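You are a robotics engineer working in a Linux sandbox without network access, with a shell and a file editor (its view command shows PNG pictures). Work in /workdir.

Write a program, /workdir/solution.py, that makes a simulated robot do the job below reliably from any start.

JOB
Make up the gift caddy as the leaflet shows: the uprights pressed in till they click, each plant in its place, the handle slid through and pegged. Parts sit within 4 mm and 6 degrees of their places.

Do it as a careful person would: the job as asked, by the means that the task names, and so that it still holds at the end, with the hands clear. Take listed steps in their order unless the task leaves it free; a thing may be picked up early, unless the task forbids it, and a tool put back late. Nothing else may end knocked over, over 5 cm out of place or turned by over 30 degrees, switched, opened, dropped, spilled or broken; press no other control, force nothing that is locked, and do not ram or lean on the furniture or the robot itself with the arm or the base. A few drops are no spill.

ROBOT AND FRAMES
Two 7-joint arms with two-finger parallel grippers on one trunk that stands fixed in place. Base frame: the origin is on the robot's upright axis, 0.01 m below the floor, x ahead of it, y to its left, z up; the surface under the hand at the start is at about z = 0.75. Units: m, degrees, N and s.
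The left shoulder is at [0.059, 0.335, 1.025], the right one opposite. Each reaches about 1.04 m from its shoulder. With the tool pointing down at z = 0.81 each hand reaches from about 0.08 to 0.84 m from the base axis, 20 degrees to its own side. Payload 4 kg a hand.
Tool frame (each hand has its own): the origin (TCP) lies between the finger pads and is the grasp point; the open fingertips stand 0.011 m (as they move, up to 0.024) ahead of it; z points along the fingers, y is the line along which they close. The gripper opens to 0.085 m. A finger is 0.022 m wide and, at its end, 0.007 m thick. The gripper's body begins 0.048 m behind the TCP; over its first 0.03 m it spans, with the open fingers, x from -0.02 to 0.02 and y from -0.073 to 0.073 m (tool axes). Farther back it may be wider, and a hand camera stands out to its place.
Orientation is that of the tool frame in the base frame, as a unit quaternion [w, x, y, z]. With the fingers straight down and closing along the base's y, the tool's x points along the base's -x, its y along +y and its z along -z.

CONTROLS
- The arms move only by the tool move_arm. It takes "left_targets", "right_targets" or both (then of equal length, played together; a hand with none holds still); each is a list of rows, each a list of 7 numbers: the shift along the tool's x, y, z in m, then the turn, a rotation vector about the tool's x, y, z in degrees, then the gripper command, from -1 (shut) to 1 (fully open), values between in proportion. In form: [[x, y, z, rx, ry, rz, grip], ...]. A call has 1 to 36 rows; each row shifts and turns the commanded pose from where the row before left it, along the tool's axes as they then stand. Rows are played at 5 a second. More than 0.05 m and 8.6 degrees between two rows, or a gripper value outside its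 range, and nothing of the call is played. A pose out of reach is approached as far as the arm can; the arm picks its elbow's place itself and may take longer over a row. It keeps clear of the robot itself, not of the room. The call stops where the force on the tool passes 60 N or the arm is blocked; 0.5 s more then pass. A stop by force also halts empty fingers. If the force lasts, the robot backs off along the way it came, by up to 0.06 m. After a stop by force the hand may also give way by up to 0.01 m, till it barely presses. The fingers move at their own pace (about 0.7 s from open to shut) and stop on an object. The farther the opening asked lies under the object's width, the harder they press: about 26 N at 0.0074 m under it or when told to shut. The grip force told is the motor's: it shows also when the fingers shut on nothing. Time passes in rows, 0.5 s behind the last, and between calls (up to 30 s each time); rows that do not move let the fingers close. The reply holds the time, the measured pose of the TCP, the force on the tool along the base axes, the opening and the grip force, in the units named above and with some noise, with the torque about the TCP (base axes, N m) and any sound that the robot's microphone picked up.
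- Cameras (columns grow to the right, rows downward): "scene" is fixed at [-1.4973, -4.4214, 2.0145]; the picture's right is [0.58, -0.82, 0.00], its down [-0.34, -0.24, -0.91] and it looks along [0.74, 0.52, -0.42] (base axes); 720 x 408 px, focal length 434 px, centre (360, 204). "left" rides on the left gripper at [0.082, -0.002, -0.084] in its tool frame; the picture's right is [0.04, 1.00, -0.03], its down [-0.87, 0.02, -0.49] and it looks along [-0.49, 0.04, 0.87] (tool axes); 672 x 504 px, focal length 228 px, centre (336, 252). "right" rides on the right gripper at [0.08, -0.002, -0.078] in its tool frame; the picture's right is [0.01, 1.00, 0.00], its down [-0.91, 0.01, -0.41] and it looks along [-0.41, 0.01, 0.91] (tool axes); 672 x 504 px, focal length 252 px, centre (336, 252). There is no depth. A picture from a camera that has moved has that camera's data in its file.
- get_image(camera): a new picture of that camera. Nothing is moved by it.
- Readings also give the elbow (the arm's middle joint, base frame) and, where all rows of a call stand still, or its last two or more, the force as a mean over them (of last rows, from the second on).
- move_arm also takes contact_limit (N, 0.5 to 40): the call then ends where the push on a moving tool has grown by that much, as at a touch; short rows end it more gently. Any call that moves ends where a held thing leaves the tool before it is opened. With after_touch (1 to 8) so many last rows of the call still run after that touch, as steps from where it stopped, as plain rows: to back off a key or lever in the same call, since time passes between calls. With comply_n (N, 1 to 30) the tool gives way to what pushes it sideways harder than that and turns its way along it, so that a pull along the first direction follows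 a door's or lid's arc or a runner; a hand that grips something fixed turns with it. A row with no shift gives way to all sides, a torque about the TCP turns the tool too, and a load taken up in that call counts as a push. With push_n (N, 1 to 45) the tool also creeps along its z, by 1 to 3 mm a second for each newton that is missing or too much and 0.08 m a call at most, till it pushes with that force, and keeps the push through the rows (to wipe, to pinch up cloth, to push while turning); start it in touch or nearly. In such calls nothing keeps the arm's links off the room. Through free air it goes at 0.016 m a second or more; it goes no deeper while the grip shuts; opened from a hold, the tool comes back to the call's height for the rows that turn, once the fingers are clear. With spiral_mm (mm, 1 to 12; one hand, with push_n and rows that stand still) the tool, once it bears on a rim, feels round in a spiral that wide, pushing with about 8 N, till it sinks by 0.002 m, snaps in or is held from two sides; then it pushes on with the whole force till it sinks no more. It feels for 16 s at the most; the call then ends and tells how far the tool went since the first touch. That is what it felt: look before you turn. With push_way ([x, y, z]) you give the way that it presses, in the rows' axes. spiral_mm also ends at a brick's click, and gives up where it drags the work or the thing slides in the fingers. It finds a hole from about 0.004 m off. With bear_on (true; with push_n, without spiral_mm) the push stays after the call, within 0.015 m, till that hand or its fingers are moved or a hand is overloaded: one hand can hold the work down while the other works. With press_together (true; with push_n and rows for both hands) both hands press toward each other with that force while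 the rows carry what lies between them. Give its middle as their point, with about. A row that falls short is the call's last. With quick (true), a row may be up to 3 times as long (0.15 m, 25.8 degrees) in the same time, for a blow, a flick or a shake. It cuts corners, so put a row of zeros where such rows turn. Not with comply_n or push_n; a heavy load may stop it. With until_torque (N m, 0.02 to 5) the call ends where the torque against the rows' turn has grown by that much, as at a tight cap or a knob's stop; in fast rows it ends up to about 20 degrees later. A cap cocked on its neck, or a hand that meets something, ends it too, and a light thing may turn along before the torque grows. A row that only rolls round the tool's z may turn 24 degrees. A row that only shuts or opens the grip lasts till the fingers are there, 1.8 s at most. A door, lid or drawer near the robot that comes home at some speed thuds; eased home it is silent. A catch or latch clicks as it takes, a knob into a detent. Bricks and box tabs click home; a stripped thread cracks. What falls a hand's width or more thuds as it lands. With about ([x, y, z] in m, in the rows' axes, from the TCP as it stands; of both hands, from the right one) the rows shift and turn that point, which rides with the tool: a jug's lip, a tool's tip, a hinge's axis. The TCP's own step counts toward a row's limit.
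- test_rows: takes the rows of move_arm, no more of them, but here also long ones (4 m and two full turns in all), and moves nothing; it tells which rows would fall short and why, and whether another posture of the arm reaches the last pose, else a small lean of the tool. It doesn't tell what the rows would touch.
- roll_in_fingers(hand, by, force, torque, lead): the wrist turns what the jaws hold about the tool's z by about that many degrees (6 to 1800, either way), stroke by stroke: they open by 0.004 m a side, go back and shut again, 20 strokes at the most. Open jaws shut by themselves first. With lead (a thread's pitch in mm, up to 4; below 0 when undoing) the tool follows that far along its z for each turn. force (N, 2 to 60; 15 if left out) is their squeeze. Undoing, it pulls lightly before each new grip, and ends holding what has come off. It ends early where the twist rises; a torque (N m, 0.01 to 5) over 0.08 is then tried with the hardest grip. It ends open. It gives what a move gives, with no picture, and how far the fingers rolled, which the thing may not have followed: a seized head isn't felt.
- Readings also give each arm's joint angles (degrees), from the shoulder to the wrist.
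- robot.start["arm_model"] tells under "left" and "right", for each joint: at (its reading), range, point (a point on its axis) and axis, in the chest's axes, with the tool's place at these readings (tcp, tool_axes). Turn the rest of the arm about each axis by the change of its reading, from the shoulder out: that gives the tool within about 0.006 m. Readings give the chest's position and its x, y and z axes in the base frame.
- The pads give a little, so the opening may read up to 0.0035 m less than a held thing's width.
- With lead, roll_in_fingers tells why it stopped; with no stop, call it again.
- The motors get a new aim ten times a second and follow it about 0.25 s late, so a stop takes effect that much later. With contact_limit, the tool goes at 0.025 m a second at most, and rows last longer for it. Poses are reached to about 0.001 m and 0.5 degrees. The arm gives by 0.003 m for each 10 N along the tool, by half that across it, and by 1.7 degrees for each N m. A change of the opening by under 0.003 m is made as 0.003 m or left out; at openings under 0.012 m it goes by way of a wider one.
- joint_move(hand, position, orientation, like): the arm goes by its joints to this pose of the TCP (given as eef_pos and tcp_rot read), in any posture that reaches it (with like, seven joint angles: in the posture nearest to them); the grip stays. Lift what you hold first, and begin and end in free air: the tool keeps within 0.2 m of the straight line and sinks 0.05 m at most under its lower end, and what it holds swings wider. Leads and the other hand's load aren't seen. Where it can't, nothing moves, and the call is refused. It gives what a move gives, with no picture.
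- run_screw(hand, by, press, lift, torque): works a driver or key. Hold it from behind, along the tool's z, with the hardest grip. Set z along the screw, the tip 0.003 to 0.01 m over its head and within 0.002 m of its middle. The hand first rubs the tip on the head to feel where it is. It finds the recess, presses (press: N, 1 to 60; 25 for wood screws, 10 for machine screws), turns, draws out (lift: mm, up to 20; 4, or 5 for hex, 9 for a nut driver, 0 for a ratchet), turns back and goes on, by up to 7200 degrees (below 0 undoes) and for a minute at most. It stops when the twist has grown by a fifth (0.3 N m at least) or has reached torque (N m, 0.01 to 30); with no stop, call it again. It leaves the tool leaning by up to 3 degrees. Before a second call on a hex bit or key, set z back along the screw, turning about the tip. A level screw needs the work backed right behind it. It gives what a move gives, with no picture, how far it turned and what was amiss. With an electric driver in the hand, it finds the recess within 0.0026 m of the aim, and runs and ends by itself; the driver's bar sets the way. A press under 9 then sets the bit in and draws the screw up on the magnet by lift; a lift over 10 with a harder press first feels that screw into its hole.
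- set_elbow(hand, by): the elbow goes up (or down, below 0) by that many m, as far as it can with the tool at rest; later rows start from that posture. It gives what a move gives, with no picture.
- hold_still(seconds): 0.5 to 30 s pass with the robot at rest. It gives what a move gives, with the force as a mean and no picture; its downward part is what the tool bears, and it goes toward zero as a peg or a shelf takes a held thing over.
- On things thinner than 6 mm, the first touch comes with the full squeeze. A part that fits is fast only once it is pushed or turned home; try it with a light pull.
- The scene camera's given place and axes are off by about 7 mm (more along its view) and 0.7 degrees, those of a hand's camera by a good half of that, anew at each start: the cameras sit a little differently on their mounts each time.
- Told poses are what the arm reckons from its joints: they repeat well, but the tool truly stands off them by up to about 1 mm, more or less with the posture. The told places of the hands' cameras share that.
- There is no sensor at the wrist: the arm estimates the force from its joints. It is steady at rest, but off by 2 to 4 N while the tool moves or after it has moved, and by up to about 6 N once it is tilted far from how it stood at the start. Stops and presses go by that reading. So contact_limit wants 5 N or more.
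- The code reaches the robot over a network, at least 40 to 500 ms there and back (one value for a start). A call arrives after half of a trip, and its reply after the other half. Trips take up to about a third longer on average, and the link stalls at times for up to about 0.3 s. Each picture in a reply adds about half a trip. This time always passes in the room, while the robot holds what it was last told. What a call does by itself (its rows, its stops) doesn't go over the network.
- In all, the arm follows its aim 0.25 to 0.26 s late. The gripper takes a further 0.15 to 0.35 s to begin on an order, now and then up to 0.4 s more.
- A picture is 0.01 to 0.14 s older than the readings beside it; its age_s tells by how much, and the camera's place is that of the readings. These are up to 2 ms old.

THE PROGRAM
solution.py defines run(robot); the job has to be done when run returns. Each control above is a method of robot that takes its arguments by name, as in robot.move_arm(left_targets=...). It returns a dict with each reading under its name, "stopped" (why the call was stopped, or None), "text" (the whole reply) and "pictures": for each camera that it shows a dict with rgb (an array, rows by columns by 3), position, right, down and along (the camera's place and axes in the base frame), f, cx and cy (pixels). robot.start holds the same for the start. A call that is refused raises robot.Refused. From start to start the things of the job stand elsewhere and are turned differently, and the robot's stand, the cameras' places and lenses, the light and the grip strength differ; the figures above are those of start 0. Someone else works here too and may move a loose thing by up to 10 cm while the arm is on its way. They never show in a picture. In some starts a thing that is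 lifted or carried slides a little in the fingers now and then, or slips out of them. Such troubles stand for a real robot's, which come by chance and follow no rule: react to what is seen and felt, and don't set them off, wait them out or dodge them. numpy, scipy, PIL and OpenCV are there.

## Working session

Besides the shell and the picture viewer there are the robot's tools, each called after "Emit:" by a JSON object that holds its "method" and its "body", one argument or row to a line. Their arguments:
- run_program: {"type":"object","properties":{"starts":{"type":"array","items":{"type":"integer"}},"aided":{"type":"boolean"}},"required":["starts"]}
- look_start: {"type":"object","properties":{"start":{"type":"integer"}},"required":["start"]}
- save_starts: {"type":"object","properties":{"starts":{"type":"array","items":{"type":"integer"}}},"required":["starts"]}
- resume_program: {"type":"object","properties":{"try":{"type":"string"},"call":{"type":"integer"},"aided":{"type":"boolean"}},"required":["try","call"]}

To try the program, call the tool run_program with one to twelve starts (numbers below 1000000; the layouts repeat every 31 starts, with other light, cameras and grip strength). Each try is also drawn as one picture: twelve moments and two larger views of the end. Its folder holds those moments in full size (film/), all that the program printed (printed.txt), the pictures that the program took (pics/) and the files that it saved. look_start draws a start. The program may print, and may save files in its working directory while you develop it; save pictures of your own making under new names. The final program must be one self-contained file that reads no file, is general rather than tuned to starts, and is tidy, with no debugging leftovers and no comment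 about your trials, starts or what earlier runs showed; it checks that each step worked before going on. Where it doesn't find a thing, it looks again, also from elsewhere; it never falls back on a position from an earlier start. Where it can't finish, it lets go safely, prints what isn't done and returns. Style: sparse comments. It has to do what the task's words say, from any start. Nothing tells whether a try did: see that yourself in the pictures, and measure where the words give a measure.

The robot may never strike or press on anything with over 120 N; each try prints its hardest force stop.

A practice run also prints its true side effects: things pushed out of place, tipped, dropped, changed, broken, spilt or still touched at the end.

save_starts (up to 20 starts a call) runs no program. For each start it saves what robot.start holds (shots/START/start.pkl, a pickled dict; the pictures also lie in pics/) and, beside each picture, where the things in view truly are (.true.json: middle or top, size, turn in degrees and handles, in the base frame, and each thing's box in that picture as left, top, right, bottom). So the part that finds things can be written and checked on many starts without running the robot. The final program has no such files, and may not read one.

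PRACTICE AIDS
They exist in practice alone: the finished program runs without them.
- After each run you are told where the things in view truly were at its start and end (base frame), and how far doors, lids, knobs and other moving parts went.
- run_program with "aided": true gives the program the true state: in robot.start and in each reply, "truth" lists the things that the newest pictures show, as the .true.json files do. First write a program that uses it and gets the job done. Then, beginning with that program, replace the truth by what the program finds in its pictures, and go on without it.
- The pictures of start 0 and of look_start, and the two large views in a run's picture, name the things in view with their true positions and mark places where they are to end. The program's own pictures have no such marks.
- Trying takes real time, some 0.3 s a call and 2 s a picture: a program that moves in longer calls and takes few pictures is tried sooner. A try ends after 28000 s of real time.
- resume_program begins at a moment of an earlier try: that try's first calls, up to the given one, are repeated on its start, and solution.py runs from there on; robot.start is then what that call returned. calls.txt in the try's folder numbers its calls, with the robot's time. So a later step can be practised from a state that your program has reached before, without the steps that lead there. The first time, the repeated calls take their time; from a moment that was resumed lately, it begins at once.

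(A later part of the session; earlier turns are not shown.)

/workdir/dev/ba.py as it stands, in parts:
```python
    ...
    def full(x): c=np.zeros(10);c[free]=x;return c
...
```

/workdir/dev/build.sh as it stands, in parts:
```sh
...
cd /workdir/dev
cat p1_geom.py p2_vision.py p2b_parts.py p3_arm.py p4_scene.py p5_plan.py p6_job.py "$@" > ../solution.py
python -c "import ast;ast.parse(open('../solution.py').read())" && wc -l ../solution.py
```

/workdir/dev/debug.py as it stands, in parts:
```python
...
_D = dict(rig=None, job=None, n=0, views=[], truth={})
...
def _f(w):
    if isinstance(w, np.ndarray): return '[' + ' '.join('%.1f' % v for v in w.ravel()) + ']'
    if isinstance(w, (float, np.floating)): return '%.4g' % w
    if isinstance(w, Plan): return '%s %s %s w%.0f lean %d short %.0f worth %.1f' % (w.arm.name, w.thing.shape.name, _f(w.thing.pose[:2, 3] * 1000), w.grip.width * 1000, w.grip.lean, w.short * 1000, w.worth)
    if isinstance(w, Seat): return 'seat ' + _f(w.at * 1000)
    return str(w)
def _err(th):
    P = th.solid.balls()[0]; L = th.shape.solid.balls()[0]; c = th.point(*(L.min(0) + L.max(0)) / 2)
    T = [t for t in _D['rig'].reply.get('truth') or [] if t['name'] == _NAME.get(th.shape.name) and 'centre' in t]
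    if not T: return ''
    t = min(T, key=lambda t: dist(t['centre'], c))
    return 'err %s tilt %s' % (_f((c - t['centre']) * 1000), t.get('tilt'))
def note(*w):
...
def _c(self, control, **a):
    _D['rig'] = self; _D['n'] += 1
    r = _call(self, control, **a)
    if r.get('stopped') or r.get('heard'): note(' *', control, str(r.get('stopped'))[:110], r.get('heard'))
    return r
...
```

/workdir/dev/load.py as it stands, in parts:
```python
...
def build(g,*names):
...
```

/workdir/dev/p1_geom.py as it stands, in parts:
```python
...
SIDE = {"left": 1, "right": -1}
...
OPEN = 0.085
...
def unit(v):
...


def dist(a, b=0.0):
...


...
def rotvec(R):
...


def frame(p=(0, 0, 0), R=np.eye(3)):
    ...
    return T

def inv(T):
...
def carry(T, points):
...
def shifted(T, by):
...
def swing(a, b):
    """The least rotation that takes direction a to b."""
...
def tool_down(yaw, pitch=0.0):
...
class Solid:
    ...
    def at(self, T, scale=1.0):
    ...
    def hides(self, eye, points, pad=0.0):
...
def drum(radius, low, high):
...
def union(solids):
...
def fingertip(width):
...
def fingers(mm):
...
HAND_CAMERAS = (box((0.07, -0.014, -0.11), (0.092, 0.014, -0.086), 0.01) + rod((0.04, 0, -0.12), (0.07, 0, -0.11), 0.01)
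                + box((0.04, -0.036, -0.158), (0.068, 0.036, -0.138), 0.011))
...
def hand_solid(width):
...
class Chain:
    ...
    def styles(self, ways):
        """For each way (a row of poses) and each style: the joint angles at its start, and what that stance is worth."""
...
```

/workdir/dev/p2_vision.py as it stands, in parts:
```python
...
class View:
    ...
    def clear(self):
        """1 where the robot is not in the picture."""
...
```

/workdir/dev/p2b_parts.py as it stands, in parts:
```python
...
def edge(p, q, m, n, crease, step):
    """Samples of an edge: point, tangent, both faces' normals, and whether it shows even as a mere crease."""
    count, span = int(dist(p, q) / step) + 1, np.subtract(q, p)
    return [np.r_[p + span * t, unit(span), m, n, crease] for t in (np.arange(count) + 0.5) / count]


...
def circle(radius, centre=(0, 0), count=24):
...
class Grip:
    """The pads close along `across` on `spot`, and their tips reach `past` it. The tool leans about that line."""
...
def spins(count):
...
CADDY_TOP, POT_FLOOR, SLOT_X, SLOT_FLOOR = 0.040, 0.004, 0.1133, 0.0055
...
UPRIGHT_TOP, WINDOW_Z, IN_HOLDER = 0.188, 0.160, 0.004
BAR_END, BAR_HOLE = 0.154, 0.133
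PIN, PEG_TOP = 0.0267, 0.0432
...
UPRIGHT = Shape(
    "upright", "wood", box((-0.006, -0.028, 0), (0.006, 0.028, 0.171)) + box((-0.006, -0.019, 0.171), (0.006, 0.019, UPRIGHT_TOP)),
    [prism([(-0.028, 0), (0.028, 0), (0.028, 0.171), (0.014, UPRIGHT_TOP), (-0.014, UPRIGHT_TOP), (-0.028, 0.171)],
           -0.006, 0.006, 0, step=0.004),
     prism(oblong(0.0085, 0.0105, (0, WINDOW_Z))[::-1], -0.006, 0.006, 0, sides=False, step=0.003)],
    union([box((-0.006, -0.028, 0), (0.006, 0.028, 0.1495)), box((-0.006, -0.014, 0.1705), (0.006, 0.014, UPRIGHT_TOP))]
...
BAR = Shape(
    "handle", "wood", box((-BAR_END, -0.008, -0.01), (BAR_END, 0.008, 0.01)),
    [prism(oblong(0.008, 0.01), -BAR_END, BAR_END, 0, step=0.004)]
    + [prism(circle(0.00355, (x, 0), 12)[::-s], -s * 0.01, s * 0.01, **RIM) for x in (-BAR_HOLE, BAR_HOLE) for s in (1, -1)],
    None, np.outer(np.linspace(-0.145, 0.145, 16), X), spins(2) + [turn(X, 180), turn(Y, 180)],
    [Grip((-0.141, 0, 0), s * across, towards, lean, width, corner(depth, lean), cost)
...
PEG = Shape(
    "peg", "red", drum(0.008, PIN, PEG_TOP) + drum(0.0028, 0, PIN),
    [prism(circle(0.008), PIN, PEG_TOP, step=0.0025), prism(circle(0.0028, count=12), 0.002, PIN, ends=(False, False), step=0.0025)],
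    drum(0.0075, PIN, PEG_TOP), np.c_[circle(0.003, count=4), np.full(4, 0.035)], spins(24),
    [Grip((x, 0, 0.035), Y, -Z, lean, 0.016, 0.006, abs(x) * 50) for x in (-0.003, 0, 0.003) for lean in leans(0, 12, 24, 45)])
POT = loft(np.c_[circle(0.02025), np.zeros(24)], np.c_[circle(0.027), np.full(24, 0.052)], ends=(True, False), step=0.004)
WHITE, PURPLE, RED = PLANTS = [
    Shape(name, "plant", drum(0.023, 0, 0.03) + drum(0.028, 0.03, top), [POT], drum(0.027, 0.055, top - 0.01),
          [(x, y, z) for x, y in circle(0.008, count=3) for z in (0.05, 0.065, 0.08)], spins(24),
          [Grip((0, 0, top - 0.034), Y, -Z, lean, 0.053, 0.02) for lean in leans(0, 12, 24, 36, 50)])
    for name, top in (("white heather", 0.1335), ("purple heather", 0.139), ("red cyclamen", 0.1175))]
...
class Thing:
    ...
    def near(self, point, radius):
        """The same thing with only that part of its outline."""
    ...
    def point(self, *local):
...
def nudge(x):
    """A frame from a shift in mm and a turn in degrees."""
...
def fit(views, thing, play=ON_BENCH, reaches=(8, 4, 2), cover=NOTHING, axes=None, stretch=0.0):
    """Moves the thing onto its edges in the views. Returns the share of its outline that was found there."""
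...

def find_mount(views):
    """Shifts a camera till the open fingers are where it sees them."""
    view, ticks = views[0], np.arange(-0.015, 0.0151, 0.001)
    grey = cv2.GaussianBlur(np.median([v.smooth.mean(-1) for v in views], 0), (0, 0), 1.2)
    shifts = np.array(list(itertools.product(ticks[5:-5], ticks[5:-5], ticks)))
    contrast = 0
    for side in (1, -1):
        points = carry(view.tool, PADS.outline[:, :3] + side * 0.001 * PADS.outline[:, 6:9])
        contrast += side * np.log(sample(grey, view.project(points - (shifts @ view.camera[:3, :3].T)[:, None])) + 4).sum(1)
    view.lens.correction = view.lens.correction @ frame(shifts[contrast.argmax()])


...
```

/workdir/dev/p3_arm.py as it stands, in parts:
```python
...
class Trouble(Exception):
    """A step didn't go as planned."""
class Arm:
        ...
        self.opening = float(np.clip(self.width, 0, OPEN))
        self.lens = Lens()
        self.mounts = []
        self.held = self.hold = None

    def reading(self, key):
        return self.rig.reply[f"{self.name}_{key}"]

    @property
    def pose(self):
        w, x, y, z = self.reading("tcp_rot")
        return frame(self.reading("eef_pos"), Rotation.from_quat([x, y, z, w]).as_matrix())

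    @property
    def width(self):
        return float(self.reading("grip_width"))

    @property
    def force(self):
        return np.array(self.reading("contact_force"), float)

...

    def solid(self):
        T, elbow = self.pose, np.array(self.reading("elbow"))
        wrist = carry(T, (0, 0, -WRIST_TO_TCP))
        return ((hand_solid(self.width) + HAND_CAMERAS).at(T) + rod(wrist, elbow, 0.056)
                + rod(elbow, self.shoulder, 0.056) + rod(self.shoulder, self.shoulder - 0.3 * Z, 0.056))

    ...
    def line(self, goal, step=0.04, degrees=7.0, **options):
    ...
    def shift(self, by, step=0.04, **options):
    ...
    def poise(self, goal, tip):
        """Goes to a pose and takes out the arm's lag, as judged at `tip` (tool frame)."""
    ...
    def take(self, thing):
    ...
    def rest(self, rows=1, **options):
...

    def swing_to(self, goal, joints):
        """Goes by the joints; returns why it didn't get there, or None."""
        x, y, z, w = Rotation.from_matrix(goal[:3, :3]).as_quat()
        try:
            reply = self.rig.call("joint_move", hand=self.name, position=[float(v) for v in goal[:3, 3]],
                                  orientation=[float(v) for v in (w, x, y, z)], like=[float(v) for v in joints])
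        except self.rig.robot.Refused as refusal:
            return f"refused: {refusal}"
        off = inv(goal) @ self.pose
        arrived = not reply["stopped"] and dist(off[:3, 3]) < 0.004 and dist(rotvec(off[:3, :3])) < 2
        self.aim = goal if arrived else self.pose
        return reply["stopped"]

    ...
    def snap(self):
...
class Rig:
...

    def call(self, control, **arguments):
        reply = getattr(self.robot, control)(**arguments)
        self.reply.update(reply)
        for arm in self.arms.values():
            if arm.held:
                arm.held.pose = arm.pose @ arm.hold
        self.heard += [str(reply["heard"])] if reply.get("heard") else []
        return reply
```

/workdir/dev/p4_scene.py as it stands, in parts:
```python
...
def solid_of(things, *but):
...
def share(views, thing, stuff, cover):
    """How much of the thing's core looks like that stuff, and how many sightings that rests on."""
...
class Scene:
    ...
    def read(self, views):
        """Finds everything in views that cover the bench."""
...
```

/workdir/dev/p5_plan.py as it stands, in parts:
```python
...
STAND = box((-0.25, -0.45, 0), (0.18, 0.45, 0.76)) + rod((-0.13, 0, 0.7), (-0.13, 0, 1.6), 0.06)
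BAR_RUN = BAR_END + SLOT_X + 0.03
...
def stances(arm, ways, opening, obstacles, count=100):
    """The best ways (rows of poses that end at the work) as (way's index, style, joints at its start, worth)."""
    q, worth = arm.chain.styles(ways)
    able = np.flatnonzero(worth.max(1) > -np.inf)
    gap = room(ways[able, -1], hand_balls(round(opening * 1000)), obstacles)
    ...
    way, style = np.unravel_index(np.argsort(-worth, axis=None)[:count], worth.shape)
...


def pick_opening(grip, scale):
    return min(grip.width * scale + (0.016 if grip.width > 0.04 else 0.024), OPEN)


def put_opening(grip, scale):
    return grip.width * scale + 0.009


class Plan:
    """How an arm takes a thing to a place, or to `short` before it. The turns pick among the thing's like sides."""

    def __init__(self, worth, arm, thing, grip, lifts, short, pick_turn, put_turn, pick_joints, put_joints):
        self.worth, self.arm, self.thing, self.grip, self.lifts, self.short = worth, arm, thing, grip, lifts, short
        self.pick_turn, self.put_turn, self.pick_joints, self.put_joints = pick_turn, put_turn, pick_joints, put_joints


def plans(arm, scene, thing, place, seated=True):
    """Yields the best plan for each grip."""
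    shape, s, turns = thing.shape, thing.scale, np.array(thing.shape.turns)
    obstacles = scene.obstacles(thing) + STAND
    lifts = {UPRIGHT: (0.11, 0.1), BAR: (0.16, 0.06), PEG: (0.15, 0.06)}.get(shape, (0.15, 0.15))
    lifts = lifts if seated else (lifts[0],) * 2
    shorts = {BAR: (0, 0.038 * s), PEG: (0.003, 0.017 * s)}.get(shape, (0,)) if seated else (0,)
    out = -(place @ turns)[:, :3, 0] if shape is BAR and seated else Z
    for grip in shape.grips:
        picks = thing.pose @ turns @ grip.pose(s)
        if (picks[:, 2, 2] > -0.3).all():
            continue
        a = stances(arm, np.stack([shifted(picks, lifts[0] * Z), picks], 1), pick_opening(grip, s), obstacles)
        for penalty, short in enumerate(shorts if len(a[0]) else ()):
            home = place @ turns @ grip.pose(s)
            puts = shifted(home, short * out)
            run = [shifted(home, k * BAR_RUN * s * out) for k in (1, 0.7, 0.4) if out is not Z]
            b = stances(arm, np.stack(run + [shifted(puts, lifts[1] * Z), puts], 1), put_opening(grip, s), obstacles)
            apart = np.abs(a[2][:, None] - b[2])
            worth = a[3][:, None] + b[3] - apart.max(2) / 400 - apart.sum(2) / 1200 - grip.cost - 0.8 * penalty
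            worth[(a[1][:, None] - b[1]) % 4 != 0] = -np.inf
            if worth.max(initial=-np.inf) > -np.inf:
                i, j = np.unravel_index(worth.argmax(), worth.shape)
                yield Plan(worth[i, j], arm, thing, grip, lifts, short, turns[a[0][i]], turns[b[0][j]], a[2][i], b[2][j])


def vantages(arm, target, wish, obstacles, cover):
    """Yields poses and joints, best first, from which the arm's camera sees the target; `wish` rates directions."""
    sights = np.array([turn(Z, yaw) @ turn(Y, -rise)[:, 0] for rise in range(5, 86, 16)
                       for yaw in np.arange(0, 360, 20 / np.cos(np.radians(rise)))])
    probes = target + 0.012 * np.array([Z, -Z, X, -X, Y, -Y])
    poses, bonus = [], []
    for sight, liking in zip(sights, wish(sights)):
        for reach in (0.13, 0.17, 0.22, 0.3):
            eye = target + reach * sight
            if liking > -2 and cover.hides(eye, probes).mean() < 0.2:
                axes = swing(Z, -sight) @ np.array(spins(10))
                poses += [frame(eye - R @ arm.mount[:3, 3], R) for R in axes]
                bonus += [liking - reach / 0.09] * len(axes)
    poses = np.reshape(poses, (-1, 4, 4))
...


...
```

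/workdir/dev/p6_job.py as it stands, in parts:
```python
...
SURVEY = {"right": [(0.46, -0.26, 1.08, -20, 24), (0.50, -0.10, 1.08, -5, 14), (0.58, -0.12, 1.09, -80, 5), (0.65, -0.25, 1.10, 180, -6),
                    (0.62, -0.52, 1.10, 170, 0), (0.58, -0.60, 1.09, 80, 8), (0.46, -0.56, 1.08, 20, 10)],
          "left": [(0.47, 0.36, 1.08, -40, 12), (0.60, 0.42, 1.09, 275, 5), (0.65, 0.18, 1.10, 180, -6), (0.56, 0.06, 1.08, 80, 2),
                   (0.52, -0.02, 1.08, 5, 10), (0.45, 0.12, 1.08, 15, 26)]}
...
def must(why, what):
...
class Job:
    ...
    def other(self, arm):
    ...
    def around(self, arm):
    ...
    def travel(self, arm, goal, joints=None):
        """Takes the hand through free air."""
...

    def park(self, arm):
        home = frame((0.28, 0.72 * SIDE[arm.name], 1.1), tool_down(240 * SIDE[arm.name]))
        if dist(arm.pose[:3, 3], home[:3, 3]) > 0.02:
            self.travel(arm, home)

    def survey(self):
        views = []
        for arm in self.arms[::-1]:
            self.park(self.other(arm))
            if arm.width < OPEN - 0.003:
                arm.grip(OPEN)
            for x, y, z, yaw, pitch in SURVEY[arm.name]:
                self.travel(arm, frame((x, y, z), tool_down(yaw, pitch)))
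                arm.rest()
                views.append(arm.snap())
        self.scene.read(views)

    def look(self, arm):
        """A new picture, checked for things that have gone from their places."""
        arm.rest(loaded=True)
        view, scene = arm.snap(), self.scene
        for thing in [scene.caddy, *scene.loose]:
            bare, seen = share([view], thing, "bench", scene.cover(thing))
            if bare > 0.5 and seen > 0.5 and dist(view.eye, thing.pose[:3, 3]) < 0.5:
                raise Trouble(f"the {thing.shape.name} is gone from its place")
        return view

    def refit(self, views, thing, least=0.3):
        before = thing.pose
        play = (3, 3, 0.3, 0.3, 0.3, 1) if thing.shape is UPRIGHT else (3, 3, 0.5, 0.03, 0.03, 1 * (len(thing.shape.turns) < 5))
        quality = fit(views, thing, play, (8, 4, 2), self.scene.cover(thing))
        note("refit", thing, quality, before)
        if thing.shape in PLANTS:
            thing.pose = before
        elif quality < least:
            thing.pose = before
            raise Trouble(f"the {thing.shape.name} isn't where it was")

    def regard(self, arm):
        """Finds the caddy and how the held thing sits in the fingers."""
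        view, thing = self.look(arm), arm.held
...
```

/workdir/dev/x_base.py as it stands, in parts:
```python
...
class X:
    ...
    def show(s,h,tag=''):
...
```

```bash
cd /workdir/dev
python - <<'E'
s=open('p2b_parts.py').read()
s=s.replace("Grip((0, 0, top - 0.034), Y, -Z, lean, 0.053, 0.02)","Grip((0, 0, top - 0.04), Y, -Z, lean, 0.053, 0.02)")
s=s.replace("drum(0.023, 0, 0.03) + drum(0.028, 0.03, top), [POT]","drum(0.023, 0, 0.03) + drum(0.028, 0.03, top - 0.015) + drum(0.023, 0.1, top), [POT]")
s=s.replace('''    count, span = int(dist(p, q) / step) + 1, np.subtract(q, p)''','''    count, span = max(int(dist(p, q) / step) + 1, min(int(dist(p, q) / step * 2.5), 8)), np.subtract(q, p)''')
s=s.replace('''def find_mount(views):''','''def register(view, thing, cover):
    """Takes out what is left of a view's error near a thing whose place is known."""
    seen = copy(thing)
    middle = carry(thing.pose, thing.shape.outline[:, :3].mean(0) * thing.scale)
    if fit([view], seen, (1.2, 1.2, 1.2, 0.1, 0.1, 0.1), (4, 2), cover, frame(middle)) > 0.4:
        view.told = thing.pose @ inv(seen.pose) @ view.told


def find_mount(views):''')
open('p2b_parts.py','w').write(s)

s=open('p5_plan.py').read()
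a=s.index('def pick_opening'); b=s.index('def vantages(')
s=s[:a]+'''def pick_opening(grip, scale):
    return min(grip.width * scale + (0.016 if grip.width > 0.04 else 0.024), OPEN)


def put_opening(grip, scale):
    return grip.width * scale + 0.009


def pick_lift(shape):
    return 0.11 if shape is UPRIGHT else 0.15


class Errand:
    """A thing's way to a seat, or to a spot on the bench. `turn` picks among the thing's like sides."""

    def __init__(self, scene, thing, seat=None, spot=None):
        self.scene, self.thing, self.seat, self.spot = scene, thing, seat, spot
        self.sliding = bool(seat) and thing.shape is BAR
        self.lift = {UPRIGHT: 0.1, BAR: 0.03, PEG: 0.06}.get(thing.shape, 0.15) if seat else pick_lift(thing.shape)
        self.worth = -np.inf
        self.arm = self.grip = self.pick_turn = self.pick_joints = self.turn = self.joints = self.short = None

    @property
    def place(self):
        return self.scene.place(self.seat) if self.seat else self.spot

    def puts(self, arm, tool, opening, obstacles):
        """Stances for setting the thing down with the tool at that pose in its frame, each with how far short it stops."""
        shape, s = self.thing.shape, self.thing.scale
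        homes = self.place @ np.array(shape.turns)
        out = -homes[:, :3, 0] if self.sliding else Z
        found = []
        for k, short in enumerate({BAR: (0, 0.038 * s), PEG: (0.003, 0.017 * s)}.get(shape, (0,)) if self.seat else (0,)):
            ends = shifted(homes @ tool, short * out)
            run = [shifted(homes @ tool, t * BAR_RUN * s * out) for t in (1, 0.7, 0.4) if self.sliding]
            way, style, joints, worth = stances(arm, np.stack(run + [shifted(ends, self.lift * Z), ends], 1), opening, obstacles)
            found.append((way, style, joints, worth - 0.8 * k, np.full(len(way), short)))
        return [np.concatenate(column) for column in zip(*found)]

    def pair(self, arm, grip, tool, picks, obstacles):
        """Keeps the best match of these pick stances with a put stance, if it beats the plan so far."""
        way, style, joints, worth = picks
        put_way, put_style, put_joints, put_worth, short = self.puts(arm, tool, put_opening(grip, self.thing.scale), obstacles)
        apart = np.abs(joints[:, None] - put_joints)
        total = worth[:, None] + put_worth - apart.max(2) / 400 - apart.sum(2) / 1200 - grip.cost
        total[(joints[:, None, [1, 5]] * put_joints[:, [1, 5]] < 0).any(2)] -= 3
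        if total.max(initial=-np.inf) > self.worth:
            i, j = np.unravel_index(total.argmax(), total.shape)
            turns = self.thing.shape.turns
            self.worth, self.arm, self.grip, self.pick_turn, self.pick_joints = total[i, j], arm, grip, turns[way[i]], joints[i]
            self.turn, self.joints, self.short = turns[put_way[j]], put_joints[j], short[j]

    def plan(self, arms):
        thing = self.thing
        obstacles = self.scene.obstacles(thing) + STAND
        for arm, grip in itertools.product(arms, thing.shape.grips):
            tool = grip.pose(thing.scale)
            poses = thing.pose @ np.array(thing.shape.turns) @ tool
            ways = np.stack([shifted(poses, pick_lift(thing.shape) * Z), poses], 1)
            picks = stances(arm, ways, pick_opening(grip, thing.scale), obstacles)
            if len(picks[0]):
                self.pair(arm, grip, tool, picks, obstacles)
        return self

    def replan(self, arm, grip):
        """The same, for a thing that is in the hand already."""
        self.worth = -np.inf
        self.pair(arm, grip, inv(arm.hold), ([0], [0], arm.joints[None], np.full(1, 3.0)), self.scene.obstacles(self.thing) + STAND)
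        return self


'''+s[b:]
s=s.replace("def vantages(arm, target, wish, obstacles, cover):","def vantages(arm, probes, wish, obstacles, cover):")
s=s.replace("    probes = target + 0.012 * np.array([Z, -Z, X, -X, Y, -Y])\n","    target, least = probes.mean(0), 2.2 * np.linalg.norm(probes - probes.mean(0), axis=1).max()\n")
s=s.replace("if liking > -2 and cover.hides(eye, probes).mean() < 0.2:","if liking > -3 and reach > least and cover.hides(eye, probes).mean() < 0.3:")
s=s.replace("bonus += [liking - reach / 0.09] * len(axes)","bonus += [liking - reach / 0.1 - 3 * cover.hides(eye, probes).mean()] * len(axes)")
s=s.replace("(0.13, 0.17, 0.22, 0.3)","(0.14, 0.18, 0.23, 0.3, 0.4)").replace("sees the target;","sees the probes;")
s=s.replace('''    """The best ways (rows of poses that end at the work) as (way's index, style, joints at its start, worth)."""''','''    """The best ways (rows of poses that end at the work): their indices, styles, joints at their starts and worth."""''')
open('p5_plan.py','w').write(s)

s=open('p3_arm.py').read()
s=s.replace('''    def solid(self):''','''    @property
    def squeeze(self):
        return float(self.reading("grip_force"))

    def solid(self):''')
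s=s.replace('''    def swing_to(''','''    def snug(self, least):
        """Closes step by step till the pads just hold."""
        while self.squeeze < 11 and self.opening > least:
            self.grip(self.opening - 0.0035)

    def swing_to(''')
open('p3_arm.py','w').write(s)

s=open('p6_job.py').read()
a=s.index('    def park(self')
s=s[:a]+'''    def park(self, arm):
        """Takes a hand out of the way; with a load it stays over the bench."""
        spot = (0.5, 0.45 * SIDE[arm.name] - 0.08, self.scene.table + 0.38) if arm.held else (0.28, 0.72 * SIDE[arm.name], 1.1)
        if dist(arm.pose[:3, 3], spot) > 0.02:
            poses = np.array([frame(spot, R @ (arm.pose[:3, :3] if arm.held else tool_down(0))) for R in spins(12)])
            q, worth = arm.chain.styles(poses[:, None])
            k, style = np.unravel_index((worth - np.abs(q - arm.joints).max(2) / 150).argmax(), worth.shape)
            self.travel(arm, poses[k], q[k, style])

    def survey(self):
        views = []
        for arm in self.arms[::-1]:
            if not arm.held:
                self.park(self.other(arm))
                arm.opening = OPEN
                for x, y, z, yaw, pitch in SURVEY[arm.name]:
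                    self.travel(arm, frame((x, y, z), tool_down(yaw, pitch)))
                    arm.rest(3 if arm.width < OPEN - 0.003 else 1)
                    views.append(arm.snap())
        self.scene.read(views)

    def look(self, arm):
        """A new picture, checked for things that have gone from their places."""
        arm.rest(loaded=True)
        view, scene = arm.snap(), self.scene
        for thing in [scene.caddy, *scene.loose]:
            bare, seen = share([view], thing, "bench", scene.cover(thing))
            if bare > 0.15 and seen > 0.3:
                note("bare", thing.shape.name, bare, seen, dist(view.eye, thing.pose[:3, 3]))
            if bare > 0.5 and seen > 0.5 and dist(view.eye, thing.pose[:3, 3]) < 0.5 and all(thing is not a.held for a in self.arms):
                raise Trouble(f"the {thing.shape.name} is gone from its place")
        return view

    def watch(self, arm, probes, wish, keep_off):
        """A picture of the probes by a free hand."""
        worker, scene = self.other(arm), self.scene
        cover = worker.solid() + solid_of([scene.caddy, *scene.loose, *scene.fitted], worker.held)
        arm.opening = OPEN
        for goal, joints in itertools.islice(vantages(arm, probes, wish, self.around(arm) + keep_off, cover), 4):
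            try:
                self.travel(arm, goal, joints)
            except Trouble:
                continue
            arm.rest(3 if arm.width < OPEN - 0.003 else 1)
            return arm.snap()
        raise Trouble("no view of the work")

    def refit(self, views, thing, least=0.4):
        before = thing.pose
        play = (3, 3, 0.3, 0.3, 0.3, 1) if thing.shape is UPRIGHT else (3, 3, 0.5, 0.03, 0.03, 1 * (len(thing.shape.turns) < 5))
        quality = fit(views, thing, play, (8, 4, 2), self.scene.cover(thing))
        note("refit", thing, quality, before)
        if thing.shape in PLANTS:
            thing.pose = before
        elif quality < least:
            thing.pose = before
            raise Trouble(f"the {thing.shape.name} isn't where it was")

    def feel_out(self, arm, views, wide):
        """Finds how the held thing sits in the fingers."""
        thing, tool = arm.held, arm.pose
        cover = self.scene.cover(thing)
        play = (4, 2, 4, 3, 4, 0.1) if thing.shape in PLANTS else (4, 0.7, 4, 0.4, 4, 0.4)
        best = (0, thing.pose)
        for x, down, lean in [(0, 0, 0)] + list(itertools.product((0, -0.008, 0.008), (0, 0.008, 0.016), (0, -5, 5))) * wide:
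            trial = Thing(thing.shape, shifted(tool @ nudge((x * 1000, 0, 0, 0, lean, 0)) @ arm.hold, -down * Z), thing.scale)
            quality = fit(views, trial, play, (10, 6, 3, 2) if wide else (4, 2), cover, tool)
            best = max(best, (quality - 0.03 * bool(x or down or lean), trial.pose), key=lambda pair: pair[0])
            if quality > 0.85:
                break
        before, thing.pose = thing.pose, best[1]
        note("in hand", thing, best[0], before)
        if best[0] < 0.35:
            thing.pose = before
            raise Trouble(f"the {thing.shape.name} can't be made out in the fingers")
        arm.take(thing)

    def fetch(self, errand):
        arm, thing, grip = errand.arm, errand.thing, errand.grip
        thing.pose = thing.pose @ errand.pick_turn
        width, lift = grip.width * thing.scale, pick_lift(thing.shape)

        def tool(up):
            return shifted(thing.pose @ grip.pose(thing.scale), up * Z)

        self.park(self.other(arm))
        self.travel(arm, tool(lift), errand.pick_joints)
        arm.opening = OPEN
        self.refit([self.look(arm)], thing)
        arm.opening = pick_opening(grip, thing.scale)
        must(arm.line(tool(0.075 if thing.shape in (UPRIGHT, *PLANTS) else 0.04), 0.025), "on the way down")
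        self.refit([self.look(arm)], thing)
        must(arm.line(tool(0), 0.02, contact_limit=7), f"reaching round the {thing.shape.name}")
        if thing.shape in PLANTS:
            arm.grip(width)
            arm.snug(0.032)
        else:
            arm.grip(0.0)
        note("grip", arm.width, width, arm.squeeze)
        if arm.squeeze < 8 or not width * 0.6 < arm.width < width + 0.005:
            raise Trouble(f"the fingers didn't close on the {thing.shape.name}")
        if thing.shape not in PLANTS:
            thing.pose = shifted(thing.pose, -carry(inv(arm.pose), thing.point(*grip.spot))[1] * arm.pose[:3, 1])
        arm.take(thing)
        must(arm.shift(0.03 * Z, 0.008), "lifting")
        arm.snug(0.032)
        must(arm.shift((lift - 0.03) * Z, 0.025), "lifting")

    def release(self, errand):
        arm = errand.arm
        arm.take(None)
        arm.grip(put_opening(errand.grip, errand.thing.scale), loaded=True)
        must(arm.shift(0.02 * Z, 0.01) or arm.shift((errand.lift - 0.02) * Z, 0.025), "drawing back")

    def lower(self, errand):
        """Brings the held thing over its seat and down into it."""
        arm, thing, s, scene = errand.arm, errand.thing, errand.thing.scale, self.scene
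        mouth = {UPRIGHT: CADDY_TOP - SLOT_FLOOR, PEG: PIN}.get(thing.shape, CADDY_TOP - POT_FLOOR) * s
        host = scene.part(next(seat for seat in scene.seats if seat.shape is BAR)) if thing.shape is PEG else scene.caddy
        local = inv(host.pose) @ errand.place @ errand.turn

        def tool(up):
            return shifted(host.pose @ local, up * Z) @ inv(arm.hold)

        def height():
            return thing.pose[2, 3] - (host.pose @ local)[2, 3]

        def measure(views, wide):
            self.refit(views, scene.caddy)
            if host is scene.caddy:
                mark, cover = host, scene.cover(host)
            else:
                mark, cover = host.near(errand.place[:3, 3], 0.1), solid_of([thing] + [t for t in scene.fitted if t.shape is not BAR])
                before = mark.pose
                note("mark", mark, fit(views, mark, (3, 1, 1, 0.3, 0.2, 0.2), (6, 3, 2), cover, host.pose @ frame(local[:3, 3])), before)
                host.pose = mark.pose
            for view in views:
                register(view, mark, cover)
            self.feel_out(arm, views, wide)
            miss = (host.pose @ local - thing.pose)[:2, 3]
            note("miss", miss * 1000, height() * 1000)
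            return dist(miss)

        self.park(self.other(arm))
        self.travel(arm, tool(errand.lift), errand.joints)
        own = self.look(arm)
        self.refit([own], scene.caddy)
        probes = np.r_[carry(thing.pose, np.c_[circle(0.02, count=4), np.full(4, 0.01)]),
                       carry(errand.place, np.c_[circle(0.008, count=4), np.full(4, mouth + 0.012)])[:4 * (thing.shape not in PLANTS)]]
        across = arm.pose[:3, 1]
        sweep = union((hand_solid(0.06) + HAND_CAMERAS).at(tool(up)) for up in (0, errand.lift / 2))
        side = self.watch(self.other(arm), probes, lambda d: 3 * np.abs(d @ across) - 3, sweep)
        measure([own, side], True)
        for _ in range(3):
            must(arm.poise(tool(errand.lift), arm.hold[:3, 3]) if dist(tool(errand.lift)[:2, 3], arm.pose[:2, 3]) > 0.004 and height() > 0.05 else None, "over the seat")
            for _ in range(3):
                must(arm.poise(tool(mouth + 0.006), arm.hold[:3, 3]), "coming over the seat")
                if thing.shape in PLANTS or measure([self.look(arm), self.other(arm).snap()], False) < 0.0006:
                    break
            why = arm.shift((errand.short - 0.004 * (thing.shape is not PEG) - height()) * Z, 0.004, contact_limit=7, loaded=True)
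            note("down", bool(why), height() * 1000, arm.force)
            if height() < max(mouth - 0.008, errand.short + 0.002):
                return
            arm.shift(0.008 * Z)
        raise Trouble(f"the {thing.shape.name} doesn't go in")

    def press(self, arm, top, forces):
        """Presses on a part's top with the shut fingertips, harder and harder till it clicks."""
        arm.grip(0.0)
        tip = np.array([np.clip(-arm.pose[2, 0] * 0.1, -0.011, 0.011), 0, fingertip(0)])
        must(arm.line(shifted(arm.aim, top + 0.006 * Z - carry(arm.pose, tip)), 0.015), "coming over the part")
        arm.shift(-0.03 * Z, 0.004, contact_limit=6, loaded=True)
        for force in forces:
            if not self.rig.clicked:
                why = arm.rest(6, push_n=force, push_way=[float(v) for v in -arm.pose[2, :3]], loaded=True)
                note("push", force, why, arm.force, self.rig.heard, (carry(arm.pose, tip) - top) * 1000)
        arm.aim = arm.pose
        must(arm.shift(0.05 * Z, 0.015), "drawing back")

    def thread(self, errand):
        arm, bar, scene, s = errand.arm, errand.thing, self.scene, errand.thing.scale
        viewer = self.other(arm)

        def home():
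            return errand.place @ errand.turn

        def tool(back):
            return home() @ frame(-back * X) @ inv(arm.hold)

        def tip():
            return bar.point(BAR_END, 0, 0)

        self.park(viewer)
        self.travel(arm, tool(BAR_RUN * s), errand.joints)
        pivot = None
        for end in (-1, 1):
            axis = home()[:3, 0]
            window = carry(home(), (end * SLOT_X * s, 0, 0))
            must(arm.shift(axis * ((window - tip()) @ axis - 0.018), 0.01, loaded=True), "sliding the handle")
            probes = carry(frame(window, home()[:3, :3]), [(x, y, z) for x in (-0.012, -0.03) for y, z in ((0, 0.011), (0.009, 0), (-0.009, 0))])
            sweep = union((hand_solid(0.03) + HAND_CAMERAS).at(shifted(arm.pose, t * axis)) for t in (0.04, 0.08))
            views = [self.watch(viewer, probes, lambda d: -3 * d[:, 2] - 2 * np.abs(d @ axis + 0.4), sweep)]
            first = unit(np.cross(axis, views[0].eye - window))
            views.append(self.watch(viewer, probes, lambda d: 4 * np.abs(d @ first) - 3.6 - 2 * np.abs(d @ axis + 0.3), sweep))
            self.refit(views, scene.caddy)
            plants = union(t.solid for t in scene.fitted if t.shape in PLANTS)
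            post = min((t for t in scene.fitted if t.shape is UPRIGHT), key=lambda t: dist(t.pose[:3, 3], window)).near(window, 0.08)
            before = post.pose
            note("post", post, fit(views, post, (2, 2, 2, 0.1, 0.1, 0.3), (4, 3, 2), bar.solid + plants, frame(window)), before)
            for view in views:
                register(view, post, bar.solid + plants)
            self.feel_out(arm, views, True)
            window = post.point(0, 0, WINDOW_Z)
            if pivot is None:
                goal = frame(window - axis * ((window - tip()) @ axis + BAR_END * s), home()[:3, :3])
            else:
                goal = frame(pivot, swing(tip() - pivot, window - pivot)) @ frame(-pivot) @ bar.pose
            note("tip", (carry(goal, (BAR_END * s, 0, 0)) - tip()) * 1000, rotvec(goal[:3, :3] @ bar.pose[:3, :3].T))
            must(arm.poise(goal @ inv(arm.hold), carry(arm.hold, (BAR_END * s, 0, 0))), "aiming the handle")
            axis = unit(window - tip())
            viewer.snap()
            why = arm.shift(axis * (dist(window, tip()) + 0.003), 0.003, contact_limit=6, loaded=True)
            note("in", bool(why), arm.force)
            self.refit([viewer.snap()], scene.caddy)
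            pivot = window
            self.park(viewer) if end < 0 else None
        must(arm.shift(axis * ((home()[:3, 3] - bar.pose[:3, 3]) @ axis - errand.short), 0.005, loaded=True), "sliding the handle home")
        viewer.snap()

    def choose(self):
        """The best way to fill the hardest of the seats whose turn it is."""
        scene = self.scene
        step = min(seat.step for seat in scene.seats if not seat.filled)
        best = [max((Errand(scene, thing, seat).plan(self.arms) for thing in scene.loose if thing.shape is seat.shape), key=lambda e: e.worth)
                for seat in scene.seats if seat.step == step and not seat.filled]
        return min(best, key=lambda e: e.worth if e.arm else 99)

    def deliver(self, errand):
        arm, seat, scene = errand.arm, errand.seat, self.scene
        self.rig.heard.clear()
        self.thread(errand) if errand.sliding else self.lower(errand)
        self.release(errand)
        scene.loose.remove(errand.thing)
        seat.filled = True
        part = scene.part(seat)
        if seat.shape is UPRIGHT and not self.rig.clicked:
            self.press(arm, part.point(0, 0, UPRIGHT_TOP + 0.002), (15, 25, 35, 45, 45))
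        arm.opening = OPEN
        views = [self.look(arm), self.other(arm).snap()]
        self.refit(views, scene.caddy)
        part = scene.part(seat)
        before = part.pose
        note("seated", part, fit(views, part, (2, 2, 4, 0.2, 0.2, 0.2), (6, 3, 2), union(t.solid for t in scene.fitted if dist(t.pose, before) > 0) + scene.caddy.solid), before)

    def run(self):
        for arm in self.arms:
            arm.shift((1.1 - arm.pose[2, 3]) * Z)
        self.survey()
        while not all(seat.filled for seat in self.scene.seats):
            errand = self.choose()
            if not errand.arm:
                raise Trouble(f"no way to bring the {errand.thing.shape.name}")
            note("PLAN", errand, errand.seat)
            self.fetch(errand)
            self.deliver(errand)
        for arm in self.arms:
            self.park(arm)


def run(robot):
    try:
        Job(robot).run()
    except Trouble as trouble:
        print("Not done:", trouble)
'''
open('p6_job.py','w').write(s)
s=open('p3_arm.py').read()
s=s.replace('''    def call(self, control''','''    @property
    def clicked(self):
        return any("snap" in sound or "click" in sound for sound in self.heard)

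    def call(self, control''')
open('p3_arm.py','w').write(s)
s=open('debug.py').read()
s=s.replace("isinstance(w, Plan)","isinstance(w, Errand)")
s=s.replace("    if r.get('stopped') or r.get('heard'): note(' *', control, str(r.get('stopped'))[:110], r.get('heard'))","    if (r.get('stopped') and 'as much as was asked' not in r['stopped']) or r.get('heard'): note(' *', control, str(r.get('stopped'))[:110], r.get('heard'))")
s=s.replace("    T = [t for t in _D['rig'].reply.get('truth') or []","    T = [t for t in _D['rig'].reply.get('truth') or []")
s+='''
_poise = Arm.poise
def _p(self, goal, tip):
    n = _D['n']; r = _poise(self, goal, tip); note('poise', _D['n'] - n, (carry(self.pose, tip) - carry(goal, tip)) * 1000); return r
Arm.poise = _p
_watch = Job.watch
def _w(self, arm, probes, *a):
    v = _watch(self, arm, probes, *a); note('watch', arm.name, (v.eye - probes.mean(0)) * 1000); return v
Job.watch = _w
'''
open('debug.py','w').write(s)
E
./build.sh debug.py
```

```text
1607 ../solution.py
```

Emit:
{"method": "run_program", "body": {
  "starts": [1,8],
  "aided": true
}}

```text
start 1: the program ran to its end; ended at 531 s after 286 calls; force stops 0; side effects: caddy plant5 is still touched; picture: runs/018_start1/film.png
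truly, at the start (base frame, m): plant caddy middle [0.61, -0.206, 0.753], turned -93.0 degrees; mini heather middle [0.44, 0.011, 0.802], turned -22.0 degrees; mini cyclamen middle [0.604, -0.006, 0.792], turned 125.0 degrees; mini heather middle [0.698, 0.142, 0.8], turned -165.0 degrees; mini heather middle [0.807, 0.125, 0.8], turned -145.0 degrees; mini cyclamen middle [0.498, 0.122, 0.792], turned 52.0 degrees; mini heather middle [0.748, -0.032, 0.802], turned -16.0 degrees; handle peg middle [0.491, -0.299, 0.755], turned -123.0 degrees; handle peg middle [0.6, -0.457, 0.755], turned -27.0 degrees; handle bar middle [0.44, -0.33, 0.744], turned -97.0 degrees; handle upright middle [0.524, -0.45, 0.83], turned -108.0 degrees; handle upright middle [0.506, -0.512, 0.83], turned 74.0 degrees; parts holder middle [0.504, -0.522, 0.747], turned -106.0 degrees
truly, at the end (base frame, m): plant caddy middle [0.61, -0.206, 0.753], turned -93.0 degrees; mini heather middle [0.651, -0.276, 0.808], turned -47.0 degrees; mini cyclamen middle [0.653, -0.209, 0.798], turned 105.0 degrees; mini heather middle [0.656, -0.143, 0.805], turned -122.0 degrees; mini heather middle [0.562, -0.273, 0.805], turned 170.0 degrees; mini cyclamen middle [0.498, 0.122, 0.792], turned 52.0 degrees; mini heather middle [0.747, -0.029, 0.803], turned -17.0 degrees; handle peg middle [0.491, -0.299, 0.755], turned -123.0 degrees; handle peg middle [0.6, -0.457, 0.755], turned -27.0 degrees; handle bar middle [0.44, -0.33, 0.744], turned -97.0 degrees; handle upright middle [0.617, -0.095, 0.833], turned -93.0 degrees; handle upright middle [0.604, -0.318, 0.833], turned 87.0 degrees; leaflet middle [0.926, -0.201, 0.858], turned -89.0 degrees; baby pumpkin middle [0.504, 0.616, 0.752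], turned 33.0 degrees; card punnet right front ear middle [0.532, 0.733, 0.735], turned to 0.0 degrees (shut 90.0, open 0.0)
truly, parts that move: card punnet right front ear turns from 90 (shut) to 0 (open) degrees: 0 at the start, 0 to 0 on the way, 0 at the end; card punnet right inner wall turns from 90 (shut) to 0 (open) degrees: -0 at the start, -0 to -0 on the way, -0 at the end; card punnet right wall top turns from 90 (shut) to 0 (open) degrees: -0 at the start, -0 to -0 on the way, -0 at the end
Not done: lifting: stopped in row 4 (right hand): the held thing left the tool; the commanded pose is now the measured one

start 8: the program ran to its end; ended at 706 s after 279 calls; force stops 0; side effects: none; picture: runs/018_start8/film.png
truly, at the start (base frame, m): plant caddy middle [0.568, -0.139, 0.75], turned -83.0 degrees; mini heather middle [0.631, 0.057, 0.8], turned -45.0 degrees; mini cyclamen middle [0.527, 0.342, 0.789], turned 71.0 degrees; mini heather middle [0.559, 0.045, 0.797], turned 40.0 degrees; mini heather middle [0.748, 0.23, 0.797], turned -6.0 degrees; mini cyclamen middle [0.584, 0.203, 0.789], turned -59.0 degrees; mini heather middle [0.437, 0.266, 0.8], turned 21.0 degrees; handle peg middle [0.68, -0.322, 0.752], turned 147.0 degrees; handle peg middle [0.709, -0.239, 0.752], turned 132.0 degrees; handle bar middle [0.436, -0.118, 0.74], turned -85.0 degrees; handle upright middle [0.545, -0.396, 0.829], turned 83.0 degrees; handle upright middle [0.536, -0.461, 0.829], turned 83.0 degrees; parts holder middle [0.535, -0.471, 0.743], turned -97.0 degrees; leaflet middle [0.917, -0.163, 0.871], turned -72.0 degrees
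truly, at the end (base frame, m): plant caddy middle [0.568, -0.139, 0.75], turned -83.0 degrees; mini heather middle [0.619, -0.202, 0.806], turned -130.0 degrees; mini cyclamen middle [0.464, -0.105, 0.798], turned 102.0 degrees; mini heather middle [0.604, -0.067, 0.804], turned -44.0 degrees; mini heather middle [0.533, -0.214, 0.804], turned -48.0 degrees; mini cyclamen middle [0.612, -0.132, 0.796], turned -37.0 degrees; mini heather middle [0.437, 0.266, 0.8], turned 21.0 degrees; handle bar middle [0.436, -0.118, 0.74], turned -85.0 degrees; handle upright middle [0.554, -0.026, 0.831], turned 97.0 degrees; handle upright middle [0.583, -0.252, 0.831], turned 98.0 degrees; leaflet middle [0.917, -0.163, 0.871], turned -72.0 degrees
truly, parts that move: card punnet right front ear turns from 90 (shut) to 0 (open) degrees: 0 at the start, 0 to 0 on the way, 0 at the end; card punnet right inner wall turns from 90 (shut) to 0 (open) degrees: -0 at the start, -0 to -0 on the way, -0 at the end; card punnet right outer wall turns from 90 (shut) to 0 (open) degrees: 0 at the start, 0 to 0 on the way, 0 at the end; card punnet right wall top turns from 90 (shut) to 0 (open) degrees: -0 at the start, -0 to -0 on the way, -0 at the end
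Not done: the left hand didn't get through: stopped (left hand): the held thing left the tool; the commanded pose is now the measured one
```

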